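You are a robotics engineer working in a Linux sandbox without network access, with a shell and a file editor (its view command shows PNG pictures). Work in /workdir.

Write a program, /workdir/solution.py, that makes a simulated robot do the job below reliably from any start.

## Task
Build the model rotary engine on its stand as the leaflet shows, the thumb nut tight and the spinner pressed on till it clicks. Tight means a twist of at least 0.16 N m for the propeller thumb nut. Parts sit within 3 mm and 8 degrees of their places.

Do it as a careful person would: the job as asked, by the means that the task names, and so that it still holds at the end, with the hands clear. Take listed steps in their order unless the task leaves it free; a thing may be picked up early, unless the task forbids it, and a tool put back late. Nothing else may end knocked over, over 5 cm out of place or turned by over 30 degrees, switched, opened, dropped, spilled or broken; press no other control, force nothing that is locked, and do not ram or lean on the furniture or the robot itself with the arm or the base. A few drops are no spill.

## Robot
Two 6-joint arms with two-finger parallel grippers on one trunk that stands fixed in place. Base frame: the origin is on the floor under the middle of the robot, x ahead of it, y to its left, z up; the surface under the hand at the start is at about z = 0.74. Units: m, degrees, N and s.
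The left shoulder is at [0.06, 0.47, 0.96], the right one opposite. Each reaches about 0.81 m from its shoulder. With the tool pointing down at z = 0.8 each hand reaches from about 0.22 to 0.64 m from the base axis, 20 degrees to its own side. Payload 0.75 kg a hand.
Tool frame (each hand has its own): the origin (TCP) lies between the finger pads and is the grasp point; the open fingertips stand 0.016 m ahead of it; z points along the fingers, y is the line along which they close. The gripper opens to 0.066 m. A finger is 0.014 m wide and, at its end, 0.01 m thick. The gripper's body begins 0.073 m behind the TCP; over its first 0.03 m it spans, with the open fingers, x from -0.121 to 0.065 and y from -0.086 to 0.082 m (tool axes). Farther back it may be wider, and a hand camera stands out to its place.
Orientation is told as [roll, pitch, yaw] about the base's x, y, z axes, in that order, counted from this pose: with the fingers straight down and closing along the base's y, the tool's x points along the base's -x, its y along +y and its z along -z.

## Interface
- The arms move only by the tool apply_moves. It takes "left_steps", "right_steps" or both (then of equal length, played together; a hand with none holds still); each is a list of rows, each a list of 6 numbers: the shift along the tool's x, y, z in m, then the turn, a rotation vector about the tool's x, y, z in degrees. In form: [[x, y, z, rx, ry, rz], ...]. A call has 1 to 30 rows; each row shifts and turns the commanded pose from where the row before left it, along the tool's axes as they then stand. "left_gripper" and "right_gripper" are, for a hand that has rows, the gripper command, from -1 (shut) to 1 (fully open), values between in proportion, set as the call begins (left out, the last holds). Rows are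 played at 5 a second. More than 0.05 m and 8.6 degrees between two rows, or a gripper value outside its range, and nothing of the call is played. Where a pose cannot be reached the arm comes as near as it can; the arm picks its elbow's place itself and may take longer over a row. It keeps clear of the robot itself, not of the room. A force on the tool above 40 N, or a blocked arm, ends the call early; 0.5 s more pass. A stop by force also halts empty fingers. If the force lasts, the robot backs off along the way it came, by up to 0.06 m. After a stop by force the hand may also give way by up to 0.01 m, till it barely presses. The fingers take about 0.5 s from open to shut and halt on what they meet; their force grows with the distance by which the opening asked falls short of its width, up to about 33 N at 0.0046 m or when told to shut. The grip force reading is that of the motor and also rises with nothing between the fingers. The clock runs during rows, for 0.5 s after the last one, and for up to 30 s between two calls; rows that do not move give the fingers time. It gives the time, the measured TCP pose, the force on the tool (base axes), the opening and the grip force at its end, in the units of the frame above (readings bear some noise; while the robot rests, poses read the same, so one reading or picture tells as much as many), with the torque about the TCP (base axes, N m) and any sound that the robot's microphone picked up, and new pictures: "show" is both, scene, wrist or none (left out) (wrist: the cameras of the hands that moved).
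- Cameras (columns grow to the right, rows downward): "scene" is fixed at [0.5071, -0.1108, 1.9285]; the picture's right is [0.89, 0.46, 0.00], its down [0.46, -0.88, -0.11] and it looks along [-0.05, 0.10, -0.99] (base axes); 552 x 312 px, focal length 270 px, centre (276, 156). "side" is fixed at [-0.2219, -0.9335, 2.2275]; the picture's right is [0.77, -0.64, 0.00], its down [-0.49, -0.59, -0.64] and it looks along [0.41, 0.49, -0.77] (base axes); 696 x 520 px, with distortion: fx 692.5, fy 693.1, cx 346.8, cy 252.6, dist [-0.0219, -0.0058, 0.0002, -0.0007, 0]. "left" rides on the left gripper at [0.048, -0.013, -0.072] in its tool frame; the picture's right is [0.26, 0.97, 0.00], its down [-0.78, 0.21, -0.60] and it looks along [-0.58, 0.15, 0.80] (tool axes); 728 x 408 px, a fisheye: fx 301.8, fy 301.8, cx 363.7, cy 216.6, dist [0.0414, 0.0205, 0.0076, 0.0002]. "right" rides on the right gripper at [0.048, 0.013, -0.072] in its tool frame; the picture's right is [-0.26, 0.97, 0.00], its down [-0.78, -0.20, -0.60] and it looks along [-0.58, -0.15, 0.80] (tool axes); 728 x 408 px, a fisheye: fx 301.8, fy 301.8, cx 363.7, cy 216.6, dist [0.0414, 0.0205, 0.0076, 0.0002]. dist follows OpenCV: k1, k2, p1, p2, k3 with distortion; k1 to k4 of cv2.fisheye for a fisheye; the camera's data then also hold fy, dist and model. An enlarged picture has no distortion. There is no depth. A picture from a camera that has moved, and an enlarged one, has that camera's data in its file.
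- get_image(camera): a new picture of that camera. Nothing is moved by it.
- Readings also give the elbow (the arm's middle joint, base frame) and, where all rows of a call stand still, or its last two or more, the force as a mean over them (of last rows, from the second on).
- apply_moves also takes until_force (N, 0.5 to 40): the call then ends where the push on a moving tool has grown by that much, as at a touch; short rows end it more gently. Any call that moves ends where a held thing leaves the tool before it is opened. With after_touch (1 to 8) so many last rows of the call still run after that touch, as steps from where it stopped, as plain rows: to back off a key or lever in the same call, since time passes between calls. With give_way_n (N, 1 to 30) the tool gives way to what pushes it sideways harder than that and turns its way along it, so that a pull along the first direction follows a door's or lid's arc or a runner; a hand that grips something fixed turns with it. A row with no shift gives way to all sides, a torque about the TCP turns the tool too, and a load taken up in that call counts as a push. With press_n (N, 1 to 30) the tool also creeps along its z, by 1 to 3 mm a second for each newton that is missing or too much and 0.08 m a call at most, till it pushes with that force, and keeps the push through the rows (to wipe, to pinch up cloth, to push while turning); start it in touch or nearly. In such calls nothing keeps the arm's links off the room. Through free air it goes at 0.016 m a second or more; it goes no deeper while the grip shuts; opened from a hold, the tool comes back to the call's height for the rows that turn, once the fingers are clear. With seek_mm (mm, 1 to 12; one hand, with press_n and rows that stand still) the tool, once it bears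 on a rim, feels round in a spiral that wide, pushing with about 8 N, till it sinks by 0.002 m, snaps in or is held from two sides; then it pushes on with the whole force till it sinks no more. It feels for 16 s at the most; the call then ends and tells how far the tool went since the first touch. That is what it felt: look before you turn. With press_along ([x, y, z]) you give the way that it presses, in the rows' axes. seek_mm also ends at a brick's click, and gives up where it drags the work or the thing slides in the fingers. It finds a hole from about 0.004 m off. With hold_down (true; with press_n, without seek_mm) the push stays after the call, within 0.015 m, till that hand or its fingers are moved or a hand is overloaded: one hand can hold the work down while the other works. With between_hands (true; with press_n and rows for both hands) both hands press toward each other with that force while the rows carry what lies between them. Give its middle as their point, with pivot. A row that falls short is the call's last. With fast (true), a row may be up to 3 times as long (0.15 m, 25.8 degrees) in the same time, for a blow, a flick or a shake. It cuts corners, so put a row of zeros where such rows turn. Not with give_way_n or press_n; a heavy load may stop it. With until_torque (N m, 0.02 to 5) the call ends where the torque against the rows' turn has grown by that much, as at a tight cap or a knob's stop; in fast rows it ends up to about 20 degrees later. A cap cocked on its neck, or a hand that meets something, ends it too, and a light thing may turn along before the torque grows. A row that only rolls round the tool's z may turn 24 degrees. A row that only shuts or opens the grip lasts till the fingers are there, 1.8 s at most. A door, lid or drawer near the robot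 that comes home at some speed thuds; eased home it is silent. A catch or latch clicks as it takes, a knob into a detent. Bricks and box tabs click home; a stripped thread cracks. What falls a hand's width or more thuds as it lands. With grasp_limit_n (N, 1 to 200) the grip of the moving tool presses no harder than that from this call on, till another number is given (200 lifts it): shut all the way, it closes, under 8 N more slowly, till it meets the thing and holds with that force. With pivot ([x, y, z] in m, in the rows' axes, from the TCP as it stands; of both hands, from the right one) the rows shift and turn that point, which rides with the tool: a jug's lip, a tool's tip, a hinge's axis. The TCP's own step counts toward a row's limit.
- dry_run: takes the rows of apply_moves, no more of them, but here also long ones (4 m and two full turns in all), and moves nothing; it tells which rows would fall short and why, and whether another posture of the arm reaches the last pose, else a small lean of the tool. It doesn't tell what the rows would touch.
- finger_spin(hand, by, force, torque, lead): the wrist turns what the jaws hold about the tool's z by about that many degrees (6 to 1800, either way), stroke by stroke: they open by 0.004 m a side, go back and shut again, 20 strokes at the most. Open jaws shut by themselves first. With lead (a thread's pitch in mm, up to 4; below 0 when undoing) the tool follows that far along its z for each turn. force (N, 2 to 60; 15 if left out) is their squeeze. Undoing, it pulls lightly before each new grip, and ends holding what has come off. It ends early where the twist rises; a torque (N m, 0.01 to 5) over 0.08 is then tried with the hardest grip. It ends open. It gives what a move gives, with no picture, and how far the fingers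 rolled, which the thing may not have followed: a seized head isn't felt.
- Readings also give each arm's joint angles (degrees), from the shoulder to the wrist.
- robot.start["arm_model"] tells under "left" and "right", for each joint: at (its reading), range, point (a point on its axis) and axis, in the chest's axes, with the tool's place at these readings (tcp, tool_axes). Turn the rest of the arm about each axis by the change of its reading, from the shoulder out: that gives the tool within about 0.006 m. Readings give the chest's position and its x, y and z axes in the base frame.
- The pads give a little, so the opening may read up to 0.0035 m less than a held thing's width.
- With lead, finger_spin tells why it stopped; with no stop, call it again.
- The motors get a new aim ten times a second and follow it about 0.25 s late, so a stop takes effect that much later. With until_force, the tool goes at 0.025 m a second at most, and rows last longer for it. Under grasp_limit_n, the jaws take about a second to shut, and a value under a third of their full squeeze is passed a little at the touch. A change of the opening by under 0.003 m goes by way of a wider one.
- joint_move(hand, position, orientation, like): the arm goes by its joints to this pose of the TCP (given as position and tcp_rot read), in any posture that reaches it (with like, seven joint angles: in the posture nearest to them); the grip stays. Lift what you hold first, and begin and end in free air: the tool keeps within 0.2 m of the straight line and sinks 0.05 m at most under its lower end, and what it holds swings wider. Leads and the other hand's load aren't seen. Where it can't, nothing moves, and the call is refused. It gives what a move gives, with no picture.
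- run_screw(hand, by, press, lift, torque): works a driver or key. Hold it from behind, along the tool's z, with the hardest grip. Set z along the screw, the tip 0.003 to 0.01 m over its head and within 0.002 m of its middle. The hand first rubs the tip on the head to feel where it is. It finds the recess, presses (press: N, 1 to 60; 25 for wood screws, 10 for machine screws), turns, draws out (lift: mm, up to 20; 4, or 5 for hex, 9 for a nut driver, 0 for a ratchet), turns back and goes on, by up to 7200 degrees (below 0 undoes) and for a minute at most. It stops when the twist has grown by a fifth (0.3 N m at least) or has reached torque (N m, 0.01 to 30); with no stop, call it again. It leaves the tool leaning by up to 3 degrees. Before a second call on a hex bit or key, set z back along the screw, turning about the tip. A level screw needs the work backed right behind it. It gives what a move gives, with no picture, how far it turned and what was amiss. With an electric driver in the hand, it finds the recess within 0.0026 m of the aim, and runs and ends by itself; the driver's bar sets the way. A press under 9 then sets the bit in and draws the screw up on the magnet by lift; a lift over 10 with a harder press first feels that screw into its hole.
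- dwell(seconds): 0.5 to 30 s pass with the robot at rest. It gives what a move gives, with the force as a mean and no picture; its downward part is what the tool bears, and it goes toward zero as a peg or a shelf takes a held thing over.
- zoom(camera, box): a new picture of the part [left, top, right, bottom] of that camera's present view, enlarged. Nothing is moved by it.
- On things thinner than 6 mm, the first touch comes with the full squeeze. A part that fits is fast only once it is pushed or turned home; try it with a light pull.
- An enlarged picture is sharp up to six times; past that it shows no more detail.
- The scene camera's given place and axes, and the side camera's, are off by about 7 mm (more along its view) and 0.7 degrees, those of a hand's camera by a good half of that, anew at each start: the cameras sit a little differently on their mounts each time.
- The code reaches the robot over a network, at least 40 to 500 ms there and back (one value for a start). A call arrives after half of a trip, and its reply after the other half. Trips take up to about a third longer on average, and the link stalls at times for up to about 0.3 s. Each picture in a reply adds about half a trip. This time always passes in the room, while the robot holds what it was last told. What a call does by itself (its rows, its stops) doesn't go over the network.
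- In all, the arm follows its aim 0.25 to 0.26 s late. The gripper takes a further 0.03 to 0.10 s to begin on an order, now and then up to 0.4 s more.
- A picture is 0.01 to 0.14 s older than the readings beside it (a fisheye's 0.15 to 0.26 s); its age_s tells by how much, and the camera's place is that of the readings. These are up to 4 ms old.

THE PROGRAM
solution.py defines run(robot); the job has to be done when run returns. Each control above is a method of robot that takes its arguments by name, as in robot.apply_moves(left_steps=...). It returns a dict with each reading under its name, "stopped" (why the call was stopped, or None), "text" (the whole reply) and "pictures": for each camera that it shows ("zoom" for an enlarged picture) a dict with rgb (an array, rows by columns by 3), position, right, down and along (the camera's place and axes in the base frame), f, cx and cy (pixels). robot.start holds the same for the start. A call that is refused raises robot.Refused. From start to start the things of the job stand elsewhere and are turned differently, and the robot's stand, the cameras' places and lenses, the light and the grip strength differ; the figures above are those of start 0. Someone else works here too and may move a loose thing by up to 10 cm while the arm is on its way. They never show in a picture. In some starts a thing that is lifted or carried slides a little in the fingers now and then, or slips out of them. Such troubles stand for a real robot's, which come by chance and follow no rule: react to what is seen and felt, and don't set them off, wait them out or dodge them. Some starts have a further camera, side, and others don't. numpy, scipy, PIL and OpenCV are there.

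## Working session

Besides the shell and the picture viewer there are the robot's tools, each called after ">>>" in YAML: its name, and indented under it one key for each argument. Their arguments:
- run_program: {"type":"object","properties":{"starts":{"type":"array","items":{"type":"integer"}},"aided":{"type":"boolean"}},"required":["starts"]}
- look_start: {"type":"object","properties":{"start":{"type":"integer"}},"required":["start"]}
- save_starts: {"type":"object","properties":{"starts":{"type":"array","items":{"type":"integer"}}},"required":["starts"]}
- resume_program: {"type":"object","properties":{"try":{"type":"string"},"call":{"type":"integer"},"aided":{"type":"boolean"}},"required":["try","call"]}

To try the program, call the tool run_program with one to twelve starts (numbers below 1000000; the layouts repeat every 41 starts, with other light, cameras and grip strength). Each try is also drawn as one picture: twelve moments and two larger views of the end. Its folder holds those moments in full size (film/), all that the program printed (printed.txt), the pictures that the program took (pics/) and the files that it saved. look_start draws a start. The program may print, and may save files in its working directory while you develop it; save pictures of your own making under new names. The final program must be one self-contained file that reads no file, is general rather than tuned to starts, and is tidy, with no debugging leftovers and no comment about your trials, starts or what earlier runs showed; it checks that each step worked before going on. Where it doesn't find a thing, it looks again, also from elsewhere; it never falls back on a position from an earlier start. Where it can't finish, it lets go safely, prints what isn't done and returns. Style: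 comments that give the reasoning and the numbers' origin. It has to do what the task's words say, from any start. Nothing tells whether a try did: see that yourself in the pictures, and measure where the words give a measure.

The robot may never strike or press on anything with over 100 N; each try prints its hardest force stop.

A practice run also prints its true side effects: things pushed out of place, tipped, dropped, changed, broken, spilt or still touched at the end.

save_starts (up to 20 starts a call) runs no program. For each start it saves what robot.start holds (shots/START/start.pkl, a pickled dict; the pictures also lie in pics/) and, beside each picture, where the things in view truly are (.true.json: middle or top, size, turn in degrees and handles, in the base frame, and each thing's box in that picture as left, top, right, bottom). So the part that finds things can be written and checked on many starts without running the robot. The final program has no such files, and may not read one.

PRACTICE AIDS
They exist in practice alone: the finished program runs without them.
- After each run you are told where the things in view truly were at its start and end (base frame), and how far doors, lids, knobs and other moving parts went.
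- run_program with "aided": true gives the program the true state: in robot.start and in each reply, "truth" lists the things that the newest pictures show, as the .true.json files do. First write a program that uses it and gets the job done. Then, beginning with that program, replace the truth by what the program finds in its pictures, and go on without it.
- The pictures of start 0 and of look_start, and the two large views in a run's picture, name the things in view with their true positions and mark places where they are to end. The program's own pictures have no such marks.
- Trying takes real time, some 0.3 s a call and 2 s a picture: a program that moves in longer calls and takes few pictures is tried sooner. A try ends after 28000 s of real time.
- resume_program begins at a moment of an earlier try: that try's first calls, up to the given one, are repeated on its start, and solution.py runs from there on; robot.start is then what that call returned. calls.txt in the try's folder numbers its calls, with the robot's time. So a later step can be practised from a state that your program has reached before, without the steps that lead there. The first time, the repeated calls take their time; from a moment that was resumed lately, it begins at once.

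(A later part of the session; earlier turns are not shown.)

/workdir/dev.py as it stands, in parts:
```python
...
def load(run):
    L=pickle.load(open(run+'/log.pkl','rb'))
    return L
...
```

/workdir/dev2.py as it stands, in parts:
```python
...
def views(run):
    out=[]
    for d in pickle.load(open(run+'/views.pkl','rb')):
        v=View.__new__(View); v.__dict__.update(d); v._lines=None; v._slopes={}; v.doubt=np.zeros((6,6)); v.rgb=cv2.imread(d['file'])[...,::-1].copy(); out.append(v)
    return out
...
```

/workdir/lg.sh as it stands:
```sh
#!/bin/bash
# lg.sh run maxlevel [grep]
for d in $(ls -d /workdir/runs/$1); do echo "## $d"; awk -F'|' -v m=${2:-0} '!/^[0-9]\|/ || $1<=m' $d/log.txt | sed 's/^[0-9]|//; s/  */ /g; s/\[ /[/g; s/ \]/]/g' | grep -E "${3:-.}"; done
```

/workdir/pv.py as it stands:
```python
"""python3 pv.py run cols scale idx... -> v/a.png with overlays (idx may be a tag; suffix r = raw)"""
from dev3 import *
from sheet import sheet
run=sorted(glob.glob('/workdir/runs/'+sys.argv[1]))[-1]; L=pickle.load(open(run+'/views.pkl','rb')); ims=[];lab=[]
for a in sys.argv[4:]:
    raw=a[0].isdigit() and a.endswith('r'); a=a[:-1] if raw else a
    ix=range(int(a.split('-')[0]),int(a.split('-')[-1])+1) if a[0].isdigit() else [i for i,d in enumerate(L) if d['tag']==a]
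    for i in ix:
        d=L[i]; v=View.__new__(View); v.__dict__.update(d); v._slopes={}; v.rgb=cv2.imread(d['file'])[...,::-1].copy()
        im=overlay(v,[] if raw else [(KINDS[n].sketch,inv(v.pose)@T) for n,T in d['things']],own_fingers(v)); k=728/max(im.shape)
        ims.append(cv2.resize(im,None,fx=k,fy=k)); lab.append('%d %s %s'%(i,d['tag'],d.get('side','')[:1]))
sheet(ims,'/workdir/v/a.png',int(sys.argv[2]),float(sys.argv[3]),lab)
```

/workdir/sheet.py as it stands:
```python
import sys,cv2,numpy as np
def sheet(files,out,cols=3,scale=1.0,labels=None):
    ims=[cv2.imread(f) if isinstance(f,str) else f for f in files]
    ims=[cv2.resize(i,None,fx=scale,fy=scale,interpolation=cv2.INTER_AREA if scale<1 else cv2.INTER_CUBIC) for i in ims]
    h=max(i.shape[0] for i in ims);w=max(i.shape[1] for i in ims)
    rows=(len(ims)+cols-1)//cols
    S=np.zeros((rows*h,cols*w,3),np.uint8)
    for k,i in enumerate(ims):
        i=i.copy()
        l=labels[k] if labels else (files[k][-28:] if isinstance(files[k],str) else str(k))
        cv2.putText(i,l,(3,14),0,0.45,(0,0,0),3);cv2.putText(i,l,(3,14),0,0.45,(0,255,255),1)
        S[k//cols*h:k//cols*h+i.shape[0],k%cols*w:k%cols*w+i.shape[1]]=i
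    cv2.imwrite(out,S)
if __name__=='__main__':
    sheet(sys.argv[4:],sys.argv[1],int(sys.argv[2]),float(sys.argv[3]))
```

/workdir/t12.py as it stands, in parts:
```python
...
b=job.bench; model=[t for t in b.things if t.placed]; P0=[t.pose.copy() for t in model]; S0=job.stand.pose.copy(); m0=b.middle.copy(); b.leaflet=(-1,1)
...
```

```bash
cd /workdir; ./lg.sh '026*start45' 2 | cut -c1-190 | sed -n '/SLOT 2/,/SLOT 1/p' | grep -vE "bearings|slid |align" | tail -34; python3 - <<'E'
import pickle
L=pickle.load(open('/workdir/runs/026_start45/views.pkl','rb'))
print([(i,d['tag'][:4],d['call']) for i,d in enumerate(L) if 1060<=d['call']<=1115 and d['tag']!='bearings'],len(L))
E
```

```text
1065|1538 over [-0.05 -0.08 2.73 -0.28 -0.71 0.07] True
1071|1542 grip [-0.16 0.1 -0.59 0.36 -0.12 -0.16] [0.67 0.67] opening 19.5 lean -0 [30.21 -0.01 -6.17]
1071|1542 grip [0.02 -0.01 0.05 -0.1 0.02 0.03] [0.69 0.69] opening 19.5 lean -0 [30.23 -0.02 -6.17]
1071|1542 model [0. 0.13 0.06 0.09] [0.86 0.87] [0.11 0.14 0.14 0.22]
1071|1542 pic 219 relate
1071|1542 pic 220 relate
1074|1547 over [0.07 0.03 4.14 0.04 0.29 0.09] True
1075|1548 feel [0.61 -0.49 2.54 -0.3 -0.13 0.22]
1076|1549 feel [0.83 -1.01 2.43 -0.31 -0.65 0.1]
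1077|1550 feel [0.85 -0.91 2.32 -0.48 -0.95 0.05]
1078|1551 feel [0.97 -0.78 2.27 -0.7 -1.28 0.07]
1079|1552 feel [1.1 -0.75 2.08 -0.87 -1.56 0.07]
1080|1553 feel [1.12 -0.74 0.81 -1.08 -1.83 0.09]
1081|1554 feel [1.35 -0.52 0.21 -1.23 -1.96 0.03]
1082|1555 feel [1.39 -0.57 -1.01 -1.33 -2.16 0.06]
1083|1556 feel [1.41 -0.62 -1.75 -1.44 -2.28 0.09]
1084|1557 feel [1.34 -0.52 -2.41 -1.5 -2.33 0.17]
1085|1558 slide [0.99 0.12 8.24 -0.38 -0.42 0.1] 0
1086|1559 slide [2.01 0.09 3.98 -0.25 -0.41 0.15] 0
1087|1560 slide [2.09 0.04 3.5 -0.27 -0.53 -0.04] 1
1088|1563 slide [-0.31 0.8 -1.54 0.2 -0.11 -0.32] 0
1093|1566 grip [-1.74 3.53 12.17 -20.18 -7.83 -0.4] [0.3 0.31 0.33 0.39 0.31 0.41] opening 19.6 lean 0 [31.21 -0.15 -7.29]
1093|1566 model [0.35 -0.24 0.28 -0.98] [0.86 0.27] [0.14 0.16 0.28 0.23]
1093|1566 pic 221 relate
1093|1566 pic 222 relate
1093|1566 left -1.5381997755226917 seen [-2.77 4.22 10.25 -20.04 -7.65 0.32]
1103|1579 placed [-0. -0.68 0.64 -0.69 1.31 0.15] [0.23 0.33]
1103|1579 pic 223 placed
1103|1579 pic 224 placed
1113|1598 placed [-0.72 -0.16 9.87 -0.92 1.54 -0.05] [0.31 0.1]
1113|1598 pic 227 placed
1113|1598 pic 228 placed
1113|1598 == checkpoint cyl6 1113 cpu 336
1113|1598 SLOT 1
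[(219, 'rela', 1071), (220, 'rela', 1071), (221, 'rela', 1093), (222, 'rela', 1093), (223, 'plac', 1103), (224, 'plac', 1103), (227, 'plac', 1113), (228, 'plac', 1113)] 263
```

```bash
cd /workdir; python3 pv.py '026*start45' 3 0.6 219 220 221r 222r 227r 228r
```

```text
(no output)
```

View /workdir/v/a.png

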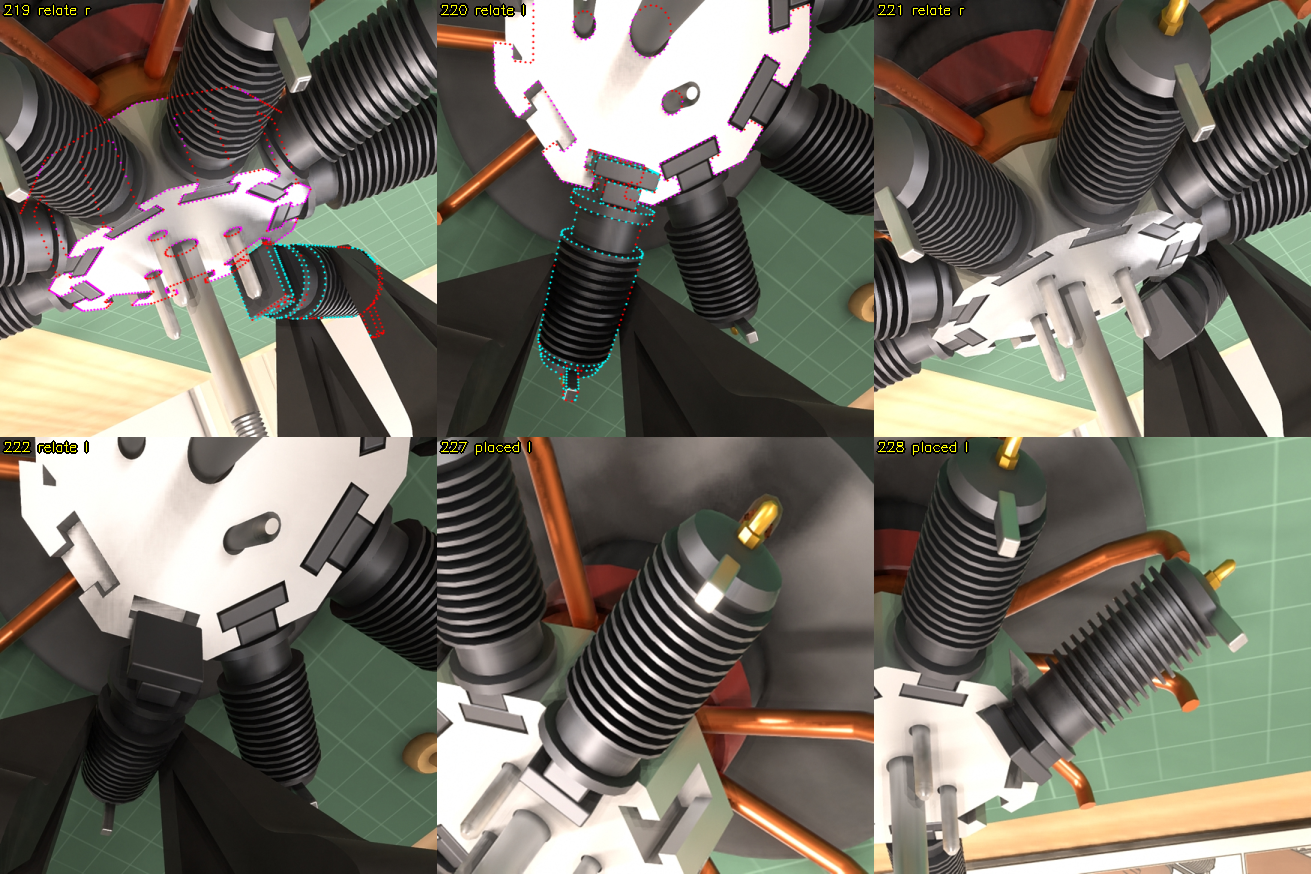

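```bash
cd /workdir; ./lg.sh '026*start45' 2 | grep -E "SLOT|feel|slide|over|missed" | python3 -c "
import sys,re
out=''
for l in sys.stdin:
    if 'SLOT' in l: print(out); out=l.split()[-1]+': '; continue
    n=re.findall(r'-?\d+\.?\d*',l.split('[')[1]) if '[' in l else None
    if n and out: out+='%s(%.1f,%.1f,%.1f) '%(l.split()[1][0],*map(float,n[:3]))
print(out)"
```

```text
8: o(0.2,0.2,2.6) o(-0.1,-0.1,3.9) f(-0.3,-0.1,0.3) f(0.0,0.3,-1.9) f(-0.3,0.4,-5.7) s(-0.1,0.4,-0.1) 
7: o(-0.8,0.5,1.8) o(0.2,0.2,5.4) o(-0.0,0.3,4.1) f(-0.2,0.1,-0.1) f(-0.3,0.2,-1.2) f(-0.1,0.4,-3.0) s(-0.7,0.3,1.0) s(-0.6,-0.1,-1.1) 
6: o(0.1,-0.2,3.3) o(-0.1,0.1,5.5) f(0.3,-0.3,2.5) f(0.6,-0.7,2.4) f(0.0,0.0,-0.4) f(-0.2,0.1,-3.4) s(-0.8,0.3,2.0) s(0.0,-0.4,-0.8) 
5: o(0.3,-0.8,4.3) o(-0.1,-0.2,5.0) f(1.1,-0.9,4.0) f(1.1,-0.9,4.0) f(1.1,-0.8,4.1) f(1.0,-0.8,4.2) f(0.7,-1.3,4.4) f(0.6,-1.3,4.4) f(1.1,-0.7,4.5) f(1.1,-0.7,4.5) f(1.3,-1.1,4.5) f(1.4,-1.0,4.6) f(1.3,-1.2,4.6) f(1.8,-0.8,4.7) f(1.5,-0.9,4.7) f(1.4,-0.9,4.7) f(1.4,-1.0,4.8) f(1.1,-1.2,4.9) f(1.6,-0.3,5.0) f(1.1,-0.7,5.0) f(1.0,-1.1,5.0) f(1.5,-0.8,4.8) f(1.6,-0.5,4.9) f(1.6,-0.7,5.1) m(1.5,-0.6,5.3) o(-0.3,-0.1,2.7) o(-0.1,0.2,2.8) o(-0.0,-0.2,3.0) o(-0.2,0.2,3.6) f(-0.9,0.7,-1.7) f(-0.9,0.6,-3.7) s(-0.9,0.7,-0.4) 
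4: o(-0.2,-0.4,4.1) o(-0.1,0.3,4.8) f(-0.3,-0.1,1.6) f(-0.8,0.0,-0.2) f(0.1,0.1,-1.8) f(-0.0,0.3,-3.6) s(-0.3,0.6,0.0) 
3: o(0.1,-0.1,4.4) o(0.1,0.3,4.2) f(-0.4,0.4,1.6) f(-0.7,0.7,-0.5) f(-0.2,0.1,-2.4) s(-0.1,0.4,5.5) s(0.1,0.2,-0.6) 
2: o(-0.1,-0.1,2.7) o(0.1,0.0,4.1) f(0.6,-0.5,2.5) f(0.8,-1.0,2.4) f(0.8,-0.9,2.3) f(1.0,-0.8,2.3) f(1.1,-0.8,2.1) f(1.1,-0.7,0.8) f(1.4,-0.5,0.2) f(1.4,-0.6,-1.0) f(1.4,-0.6,-1.8) f(1.3,-0.5,-2.4) s(1.0,0.1,8.2) s(2.0,0.1,4.0) s(2.1,0.0,3.5) s(-0.3,0.8,-1.5) 
1: o(-0.3,0.3,4.2) o(0.1,0.2,5.1) f(0.1,0.2,1.7) f(-0.3,0.3,-0.8) f(0.2,0.6,-3.1) s(-0.9,0.6,0.0) 
0: o(-0.3,-0.3,3.3) o(-0.3,0.0,2.9) o(-0.3,-0.2,3.0) f(-0.4,0.7,-5.8) s(0.6,-0.0,5.4) s(0.8,-0.3,4.4) s(0.2,0.6,-1.7) 
```

```bash
cd /workdir; python3 pv.py '026*start45' 2 0.6 261r 262r; python3 -c "
import cv2,numpy as np
f=cv2.imread('runs/026_start45/film.png'); a=cv2.imread('v/a.png'); print(f.shape)
h=f.shape[0]; e=f[int(h*0.6):]; e=cv2.resize(e,None,fx=1200/e.shape[1],fy=1200/e.shape[1]); a=cv2.copyMakeBorder(a,0,0,0,1200-a.shape[1],0)
cv2.imwrite('v/b.png',np.vstack([a,e]))"; cat runs/026_start45/printed.txt | cut -c1-400 | tail -12
```

```text
(1000, 1280, 3)
```

View /workdir/v/b.png

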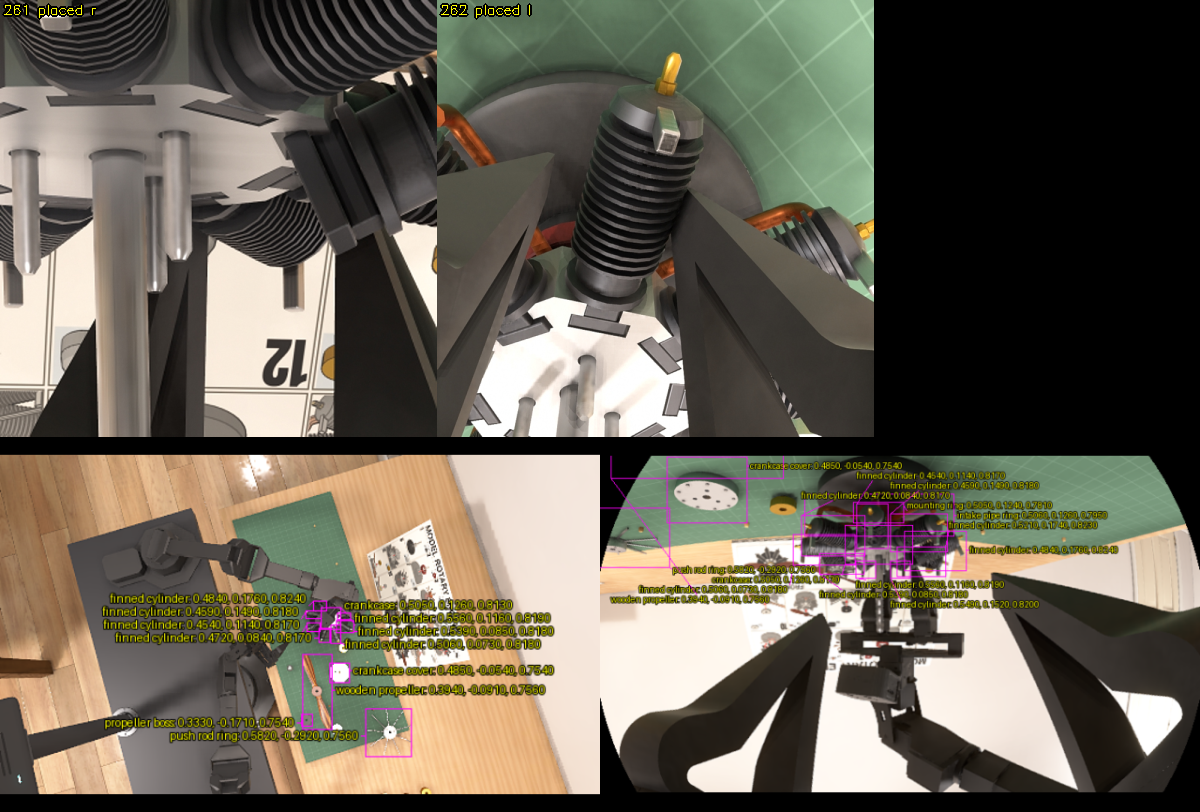

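```bash
cd /workdir; ./lg.sh '026*start45' 1 | sed -n '/checkpoint crankcase/,$p' | grep -E "SLOT|slots|inspect|choose|put down|grip.*\] \[[0-9. ]{14,}\] open" | python3 -c "
import sys,re,math
for l in sys.stdin:
    w=l.split()
    if 'slots' in l: print(re.sub(r'np.float64','',l)[:260]); continue
    if 'SLOT' in l: print('\n'+w[-1],end=': '); continue
    B=[list(map(float,b.split())) for b in re.findall(r'\[([^\]]*)\]',l)]
    if 'inspect' in l: print('I(%.0f,%.0f roll%.0f)'%(B[0][0],B[0][1],math.degrees(math.acos(min(1,B[1][2])))),end=' ')
    elif 'choose' in l: z=B[0]; print('C[%s %s a%.0f p%.0f t%.0f,%.0f %s]'%(w[3][0],w[5],math.degrees(math.atan2(z[1],-z[2])),math.degrees(math.asin(z[0])),B[1][0],B[1][2],'slot' if B[3][2]>40 else 'mat'),end=' ')
    elif 'put' in l: print('PUT',end=' ')
"; cat t17.py | head -30; sed -n 1,16p t12.py
```

```text
313|464 slots [(8, -10, (2.3)), (7, -50, (2.6)), (6, -90, (0.8)), (5, -130, (0.0)), (4, -170, (0.0)), (3, 150, (0.0)), (2, 110, (0.0)), (1, 70, (0.0)), (0, 30, (0.7))]


8: C[l 2.3 a-8 p7 t31,-4 slot] C[l 2.3 a-8 p7 t31,-4 slot] C[l 2.3 a-8 p7 t31,-4 slot] C[l 2.4 a0 p7 t31,-4 slot] C[l 2.3 a-8 p7 t31,-4 slot] C[l 2.3 a-8 p7 t31,-4 slot] C[l 2.3 a-8 p7 t31,-4 slot] C[l 2.3 a-8 p7 t31,-4 slot] C[l 2.3 a-8 p7 t31,-4 slot] I(353,261 roll0) C[l 2.3 a-8 p7 t31,-4 slot] C[l 1.0 a-4 p7 t31,-5 slot] 
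7: C[l 4.9 a0 p7 t31,-4 slot] C[l 3.0 a8 p15 t41,-4 slot] C[l 2.5 a8 p7 t31,-7 slot] C[l 2.5 a8 p7 t31,-7 slot] C[l 2.5 a8 p7 t31,-7 slot] C[l 2.6 a8 p7 t31,-7 slot] C[l 3.3 a8 p7 t31,-7 slot] C[l 2.5 a8 p7 t31,-7 slot] I(450,262 roll0) C[l 2.5 a8 p7 t31,-7 slot] C[l 2.9 a-1 p8 t31,-8 mat] PUT I(442,245 roll0) C[l 2.5 a8 p7 t31,-7 slot] C[l 2.9 a-3 p7 t30,-9 mat] PUT I(443,245 roll0) C[l 2.4 a8 p7 t31,-7 slot] C[l 1.8 a7 p7 t30,-7 slot] 
6: C[l 0.9 a7 p0 t30,-7 slot] C[l 1.2 a8 p7 t31,-7 slot] C[l 0.6 a8 p7 t31,-7 slot] C[l 0.6 a8 p7 t31,-7 slot] C[l 0.7 a8 p7 t31,-7 slot] C[l 1.3 a0 p7 t31,-4 slot] C[l 0.6 a8 p7 t31,-7 slot] I(375,78 roll0) C[l 0.6 a8 p7 t31,-7 slot] C[l 1.1 a-1 p7 t30,-8 mat] PUT I(344,185 roll0) C[l 0.6 a8 p7 t31,-7 slot] C[l 1.1 a3 p7 t31,-8 mat] PUT I(370,168 roll0) C[l 0.6 a8 p7 t31,-7 slot] C[l 0.0 a6 p7 t32,-8 slot] 
5: C[l 0.0 a0 p0 t30,-7 slot] C[l 0.1 a0 p0 t30,-7 slot] C[l 0.0 a0 p0 t30,-7 slot] C[l 0.1 a0 p-7 t29,-7 slot] C[l 0.3 a0 p0 t30,-7 slot] C[l 0.0 a0 p0 t30,-7 slot] I(409,381 roll0) C[l 0.0 a0 p0 t30,-7 slot] C[l 0.0 a-1 p1 t30,-8 slot] 
4: C[l 0.1 a0 p0 t30,-7 slot] C[l 0.0 a0 p0 t30,-7 slot] C[l 0.0 a0 p-7 t29,-7 slot] C[l 0.3 a0 p0 t30,-7 slot] C[l 0.0 a0 p0 t30,-7 slot] I(514,541 roll0) C[l 0.0 a0 p0 t30,-7 slot] C[l 0.1 a1 p12 t31,-4 mat] PUT I(548,520 roll0) C[l 0.0 a0 p0 t30,-7 slot] C[l 0.0 a0 p1 t31,-7 slot] 
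3: C[l 0.1 a0 p0 t30,-7 slot] C[l 0.0 a0 p0 t30,-7 slot] C[l 0.8 a-7 p0 t30,-7 slot] C[l 0.3 a0 p0 t30,-7 slot] I(429,328 roll0) C[l 0.0 a0 p0 t30,-7 slot] C[l 0.0 a-2 p-1 t29,-7 slot] 
2: C[l 0.1 a0 p0 t30,-7 slot] C[l 0.1 a0 p-7 t29,-7 slot] C[l 0.3 a0 p0 t30,-7 slot] I(413,577 roll0) C[l 0.1 a0 p-7 t29,-7 slot] C[l 0.0 a-1 p-7 t30,-6 slot] 
1: C[l 0.1 a0 p0 t30,-7 slot] C[l 0.3 a0 p0 t30,-7 slot] I(337,549 roll0) C[l 0.2 a0 p0 t30,-7 slot] C[l 0.0 a3 p0 t31,-8 slot] 
0: C[l 0.6 a-7 p0 t30,-7 slot] I(330,387 roll0) C[l 0.6 a-7 p0 t30,-7 slot] C[l 0.2 a-3 p-0 t30,-8 slot] from dev3 import *
a_geom.HOOKS['log']=lambda *a,**k: print(*a)
job,n=pickle.load(open('runs/025_start86/ck_crankcase.pkl','rb'))
t=job.bench.all(PUSH_RODS)[0]; goals=seats_on_shaft(job.stand,PUSH_RODS); t0=time.time()
w=[m for a in job.arms if (m:=choose(job.bench,[a],t,goals,picking=False))]; print(len(w),time.time()-t0)
sp=spots(job.bench,t,w); print(len(sp),time.time()-t0,[(np.round(g.pose[:2,3]/MM),round(g.cost,1)) for g in sp[:8]])
print(choose(job.bench,job.arms,t,sp),time.time()-t0)
from plot import *
import matplotlib
"""slot feasibility for stand positions"""
from dev3 import *
job,n=pickle.load(open('runs/024_start45/ck_crankcase.pkl','rb'))
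a_geom.HOOKS['log']=lambda *a,**k: print(*a) if a[0]=='slots' else 0
b=job.bench; model=[t for t in b.things if t.placed]; P0=[t.pose.copy() for t in model]; S0=job.stand.pose.copy(); m0=b.middle.copy(); b.leaflet=(-1,1)
for x,y,yaw in eval(sys.argv[1]):
    M=pose([x,y,0],turn(Z*yaw*DEG))@inv(S0); b.things=list(model); b.middle=np.array([x-0.04,y,0])
    for t,p in zip(model,P0): t.pose=M@p
    case=b.all(CRANKCASE)[0]; out=[]; t0=time.time(); c=Thing(CYLINDER,pose([0,0,1]),None)
    for s in slot_order(b,job.arms,case):
        m=choose(b,job.arms,c,[slot_goal(case,s)],picking=False); b.things.append(Thing(CYLINDER,slot_pose(case.pose,s),None))
        h=heading(slot_pose(case.pose,s))/DEG
        out.append('%4.0f:'%h+('%s%4.1f a%3.0f p%3.0f'%(m.arm.side[0],m.cost,lean_of(m.grasp)/DEG,np.arcsin(-m.grasp[0,2])/DEG) if m else ' NONE'))
    print(x,y,'|'.join(out),'%.0fs'%(time.time()-t0))
```

```bash
cd /workdir; cat ed.py | head -30; nproc; free -g | head -2; sed -n 1,24p src/g_find.py; sed -n 123,193p src/g_find.py; sed -n 234,327p src/g_find.py; sed -n 83,139p src/d_shape.py
```

```text
def sub(path, old, new):
    path='/workdir/src/'+path+'.py'; s=open(path).read(); assert s.count(old)==1, (path, s.count(old), old[:70]); open(path,'w').write(s.replace(old,new))
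def func(path, name, new):
    """replace a whole def (method or function) by name; new='' deletes"""
    import re
    path='/workdir/src/'+path+'.py'; L=open(path).read().split('\n')
    i=[k for k,l in enumerate(L) if re.match(r'\s*def %s\('%name,l)]; assert len(i)==1,(name,i); i=i[0]
    ind=len(L[i])-len(L[i].lstrip()); j=i+1
    while j<len(L) and (not L[j].strip() or len(L[j])-len(L[j].lstrip())>ind): j+=1
    while not L[j-1].strip(): j-=1
    L[i:j]=new.strip('\n').split('\n') if new else []
    open(path,'w').write('\n'.join(L))
def append(path,new):
    open('/workdir/src/'+path+'.py','a').write(new)
2
               total        used        free      shared  buff/cache   available
Mem:               3           0           3           0           0           3
from f_survey import *

# ---------------------------------------------------------------- finding things in pictures

# Colours against the mat's in the same picture, which takes out the light and the camera's cast:
# log(red / green), log(blue / green), their spreads, and the range of log(green).
COLOURS = {'steel': (0.28, 0.21, 0.10, 0.10, 0.15, 1.5), 'dark': (0.28, 0.20, 0.10, 0.10, -3, -0.2),
           'grey': (0.28, 0.22, 0.13, 0.13, -3, 1.5), 'paper': (0.28, 0.17, 0.10, 0.12, 0.2, 1.5),
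           'red': (1.0, 0.09, 0.22, 0.12, -1.2, 0.3), 'copper': (0.85, -0.36, 0.18, 0.2, -0.9, 0.5),
           'wood': (0.65, 0.03, 0.22, 0.10, -0.8, 0.35), 'brass': (0.42, -0.7, 0.15, 0.3, -0.4, 1.0),
           'pine': (0.52, -0.25, 0.10, 0.14, -0.2, 0.8)}
MAT_COLOUR = np.array([100.0, 128.0, 101.0])       # for a picture with no mat in it


def likeness(view, rgb, colour):
    """How well pixels of a view match a named colour, from 0 to 1. Polished metal may glare white."""
    if not hasattr(view, 'mat_colour'):
        pixels = view.rgb[::4, ::4].reshape(-1, 3)
        green = pixels[is_mat(pixels)]
        view.mat_colour = np.median(green, 0) if len(green) > 500 else MAT_COLOUR
    tone = np.log((rgb + 4.0) / (view.mat_colour + 4))
    u, v, du, dv, low, high = COLOURS[colour]
    light = tone[..., 1]
    match = np.exp(-0.5 * (((tone[..., 0] - light - u) / du) ** 2 + ((tone[..., 2] - light - v) / dv) ** 2
class Plan:
    """A view flattened onto a level plane, a millimetre to the pixel, for sliding templates over."""

    HEIGHT = 10 * MM

    def __init__(self, view, low, high):
        self.view = view
        rays = view.rays(view.size * [[0, 0], [0, 1], [1, 0], [1, 1]]) @ view.pose[:3, :3].T
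        corners = view.pose[:2, 3] + rays[:, :2] * (view.pose[2, 3] - self.HEIGHT) / np.maximum(-rays[:, 2:], 0.4)
        self.origin = np.maximum(corners.min(0), low)
        count = np.maximum((np.minimum(corners.max(0), high) - self.origin) / MM, 8).astype(int)
        points = np.stack(np.broadcast_arrays(*np.ix_(*map(np.arange, count)), 0), -1) * MM + [*self.origin, self.HEIGHT]
        coarse = points[::4, ::4]
        valid = shows(view, coarse.reshape(-1, 3)).reshape(coarse.shape[:2]).astype(np.float32)
        self.valid = cv2.erode(cv2.resize(valid, tuple(count[::-1])), np.ones((5, 5), np.uint8))
        blur = max(0.4 * view.f * MM / view.pose[2, 3], 0.5)
        self.rgb = cv2.remap(cv2.GaussianBlur(view.rgb, (0, 0), blur),
                             view.project(apply(inv(view.pose), points)).astype(np.float32), None, cv2.INTER_LINEAR)
        light = np.log(self.rgb.astype(np.float32) + 20)
        gx, gy = (cv2.Sobel(light, -1, i, 1 - i, scale=1 / 8) for i in (0, 1))
        power = (gx ** 2 + gy ** 2).sum(2) + 0.08 ** 2
        # Edges by twice their direction, so that dark on light and light on dark agree.
        self.edges = [part.sum(2) / power * self.valid for part in (gx ** 2 - gy ** 2, 2 * gx * gy)]
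        self._colours = {}

    def mean(self, field, kernel):
        return cv2.filter2D(field, -1, (kernel / np.abs(kernel).sum()).astype(np.float32), borderType=cv2.BORDER_CONSTANT)

    def colour(self, name):
        if name not in self._colours:
            self._colours[name] = likeness(self.view, self.rgb, name).astype(np.float32) * self.valid
        return self._colours[name]

    def round_score(self, kind):
        radius = kind.radius / MM
        x, y = np.mgrid[(slice(-int(radius) - 8, int(radius) + 9),) * 2]
        r, angle = np.hypot(x, y), 2 * np.arctan2(y, x)

        def circle(at):
            band = np.exp(-0.5 * ((r - at) / (0.5 + 0.02 * at)) ** 2)
            return 2 / np.pi * sum(self.mean(e, band * wave(angle)) for e, wave in zip(self.edges, (np.cos, np.sin)))

        inner = {RING: 16.4, SPINNER: 0, STAND: 0, PEG: 0, PEDESTAL: 0}.get(kind, BORE)
        face, colour = (r > inner + bool(inner)) & (r < radius * (0.6 if kind is SPINNER else 0.9)), self.colour(kind.colour)
        score = self.mean(colour, face * 1.0) - 0.7 * self.mean(colour, ((r > radius + 3) & (r < radius + 8)) * 1.0)
        return 0.4 * score + (0.4 * circle(radius) + 0.2 * circle(inner) if inner else 0.6 * circle(radius))

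    def cylinder_score(self):
        """The best score over all directions, and that direction; worked out at half the resolution."""
        x, y = 2 * np.mgrid[-18:19, -18:19]
        grey = cv2.resize(self.colour('grey'), None, fx=0.5, fy=0.5, interpolation=cv2.INTER_AREA)
        angles, scores = np.arange(0, 180, 10) * DEG, []
        for angle in angles:
            along, across = np.abs(x * np.cos(angle) + y * np.sin(angle)), np.abs(y * np.cos(angle) - x * np.sin(angle))
            scores.append(2.4 * self.mean(grey, sum(weight * mask / mask.sum() for weight, mask in (
                (1, (along < 25) & (across < 9)), (-1, (along < 25) & (across > 12) & (across < 17)),
                (-0.4, (along > 29) & (along < 34) & (across < 9))))))
        size = self.valid.shape[::-1]
        return (cv2.resize(np.max(scores, 0), size, interpolation=cv2.INTER_CUBIC),
                cv2.resize(angles[np.argmax(scores, 0)], size, interpolation=cv2.INTER_NEAREST))

    def peaks(self, kind, least):
        """Likely places of a kind, each as its score, the place of its top's middle, and a direction."""
        score, angle = self.cylinder_score() if kind is CYLINDER else (self.round_score(kind), None)
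        eye, found = self.view.pose[:3, 3], []
        for i, j in zip(*np.nonzero((score > least) & (score >= cv2.dilate(score, np.ones((15, 15), np.uint8))))):
            ray = np.r_[self.origin + np.array([i, j]) * MM, self.HEIGHT] - eye
            found.append((score[i, j], eye, ray, 0 if angle is None else angle[i, j]))
        return found




def best_turn(thing, views, angles, axis=Z, width=1.2 * MM):
    """Turns a thing about one of its axes by the angle at which the pictures show most of it."""
    thing.pose = max((thing.pose @ spun(axis * angle) for angle in angles), key=lambda T: thing.seen(views, T, width))


def climb(score, T, moves, sizes):
    """Tries moves of falling size on a pose for as long as they raise its score."""
    best = score(T)
    for size in sizes:
        for _ in range(8):
            before = best
            for move in moves:
                for way in (size, -size):
                    trial = move(T, way)
                    value = score(trial)
                    if value > best:
                        best, T = value, trial
                        break
            if best == before:
                break
    return best, T


def fit_cylinder(views, guesses, exact=False):
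    """A cylinder by its outline, since its many fins lead the edges astray.

    exact, for close views from two sides, goes on to its lean, its roll, and then all its edges.
    """
    centre = pose(X * 28 * MM)
    patches = [Patch(view, (guesses[0] @ centre)[:3, 3]) for view in views]

    def outline(T):
        return np.mean([patch.score(T) for patch in patches])

    def slide(way):
        return lambda T, by: shifted(T, way(T) * by * MM)

    def swing(axis):
        return lambda T, by: nudged(T @ centre, np.r_[0, 0, 0, axis(T) * by * 2 * DEG]) @ inv(centre)

    def across(T):
        return unit(np.cross(Z, T[:3, 0]))

    level = [slide(lambda T: T[:3, 0]), slide(across), swing(lambda T: Z)]
    T = max((climb(outline, T, level, (3, 1)) for T in guesses), key=lambda fit: fit[0])[1]
    thing = Thing(CYLINDER, T, LEANING)
    if exact:
        _, T = climb(outline, T, level + [slide(lambda T: unit(T[:3, 3] - views[0].pose[:3, 3])), swing(across)], (3, 1.5, 0.7))
        T = pose(T[:3, 3], np.column_stack([T[:3, 0], across(T), np.cross(T[:3, 0], across(T))]))
        rolls = [T @ spun(X * angle) for angle in np.arange(-135, 136, 7.5) * DEG]
        thing.pose = max(rolls, key=lambda T: 3 * outline(T) + thing.seen(views, T, 1 * MM, CYLINDER_ENDS))
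        for shape, reach in ((CYLINDER_ENDS, 2 * MM), (CYLINDER.shape, 1 * MM)):
            thing.spread = spread_of(1.5 * MM, [5 * DEG, 3 * DEG, 2 * DEG], thing.pose[:3, :3])
            for view in views:
                thing.measure(view, reach, shape=shape)
    thing.share = max(patch.merit(thing.pose) for patch in patches)
    return thing


def identify(kind, views, eye, ray, angle, floors):
    """The best fit of a kind that lies along a ray, either resting level on one of the floors or leaning."""
    tops = [eye + ray * (floor + kind.height - eye[2]) / ray[2] for floor in floors]
    if kind is CYLINDER:
        return fit_cylinder(views, [pose(top - 27 * MM * radial(way), turn(Z * way))
                                    for top in tops for way in (angle, angle + np.pi)])
    tries = []
    for top in tops:
        thing = Thing(kind, pose(top - Z * kind.height), RESTING)
        if kind.fold:
            best_turn(thing, views[:2], np.arange(0, 360 / kind.fold, 3) * DEG, width=2 * MM)
        tries.append(thing.fit(views))
    best = max(tries, key=lambda thing: thing.share)
    if kind.fold == 3 and kind is not STAND:        # spokes and slots come every 40 degrees, the holes every 120
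        best_turn(best, views, NINTHS[:3])
    best = Thing(kind, best.pose, RESTING).fit(views, 2 * MM)
    if kind in (STAND, SPINNER, PEG, PEDESTAL):
        return best
    leaning = [Thing(kind, best.pose, LEANING).fit(views, 6 * MM)]
    if max(best.share, leaning[0].share) < 0.5:
        for way in (X, -X, Y, -Y):
            T = pose(best.middle) @ spun(best.pose[:3, :3] @ way * 16 * DEG) @ pose(-best.middle) @ best.pose
            leaning.append(Thing(kind, T, LEANING).fit(views, 4 * MM))
    leaning = max(leaning, key=lambda thing: thing.share)
    return leaning if leaning.share > best.share + 0.05 else best


def best_views(views, point, radius, count=3):
    """The views that show most of a round patch, the steepest and nearest first."""
    rim = point + radius * radial(np.arange(12) * 30 * DEG)
    shares = [shows(view, rim).mean() * (unit(view.pose[:3, 3] - point)[2] > 0.55) for view in views]
    ranked = sorted(zip(shares, views), key=lambda s: -s[0] + norm(s[1].pose[:3, 3] - point))
    return [view for share, view in ranked if share > 0.8 * max(shares) > 0][:count]
    def cloud(self, spacing=2.5 * MM):
        """Points spread over the solids' outer faces."""
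        points = []
        for *_, corners in self.solids:
            for a, b, c in corners[ConvexHull(corners).simplices]:
                n = int(max(norm(a - b), norm(b - c), norm(c - a)) / spacing) + 1
                i, j = np.triu_indices(n + 1)
                points.append(a + np.outer(i / n, b - a) + np.outer(1 - j / n, c - a))
        points = np.concatenate(points)
        points = points[np.argsort(-norm(points - points.mean(0)))]      # of near neighbours, keep the outermost
        points = points[np.unique(np.floor(points / spacing), axis=0, return_index=True)[1]]
        return points[self.distances(points) > -1 * MM]

    def distances(self, points, beyond=0.03):
        """How far each point lies outside the solids, at the least; below zero inside."""
        distance = np.full(len(points), beyond)
        for planes, middle, radius, _ in self.solids:
            offset = points - middle
            near = np.nonzero(np.einsum('ij,ij->i', offset, offset) < (radius + beyond) ** 2)[0]
            if len(near):
                distance[near] = np.minimum(distance[near], (planes[:, :3] @ points[near].T + planes[:, 3:]).max(0))
        return distance

    def outline(self, eye):
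        """Points, tangents and weights of all edges, with the flanks as they are seen from a point."""
        points, tangents, weights = [self.points], [self.tangents], [self.weights]
        for a, b, ra, rb, weight in self.flanks:
            length = norm(b - a)
            axis = (b - a) / length
            height = (eye - a) @ axis
            out = eye - a - height * axis
            cosine = (ra + (rb - ra) * height / length) / max(norm(out), 1e-6)
            if abs(cosine) < 0.95:
                count = int(np.clip(length / (1.5 * MM), 2, 24))
                for sign in (1, -1):
                    n = cosine * unit(out) + sign * np.sqrt(1 - cosine ** 2) * np.cross(axis, unit(out))
                    run = b + rb * n - a - ra * n
                    points.append(a + ra * n + np.outer((np.arange(count) + 0.5) / count, run))
                    tangents.append(np.tile(unit(run), (count, 1)))
                    weights.append(np.full(count, weight))
        return np.concatenate(points), np.concatenate(tangents), np.concatenate(weights)

    def hides(self, points, eye, grown=-0.12 * MM):
        """Which points are hidden from the eye by the solids, each grown by a margin."""
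        hidden = np.zeros(len(points), bool)
        to_eye = eye - points
        way = unit(to_eye)
        for planes, middle, radius, _ in self.solids:
            near = np.nonzero(~hidden & (norm(np.cross(middle - points, way)) < radius + grown))[0]
            if len(near):
                start = points[near] @ planes[:, :3].T + planes[:, 3] - grown
                rate = to_eye[near] @ planes[:, :3].T
                cut = -start / np.where(np.abs(rate) < 1e-12, 1e-12, rate)
                enters, leaves = np.where(rate < 0, cut, 0).max(1), np.where(rate >= 0, cut, 1).min(1)
                hidden[near] = np.maximum(enters, 0) < np.minimum(leaves, 1)
        return hidden
```

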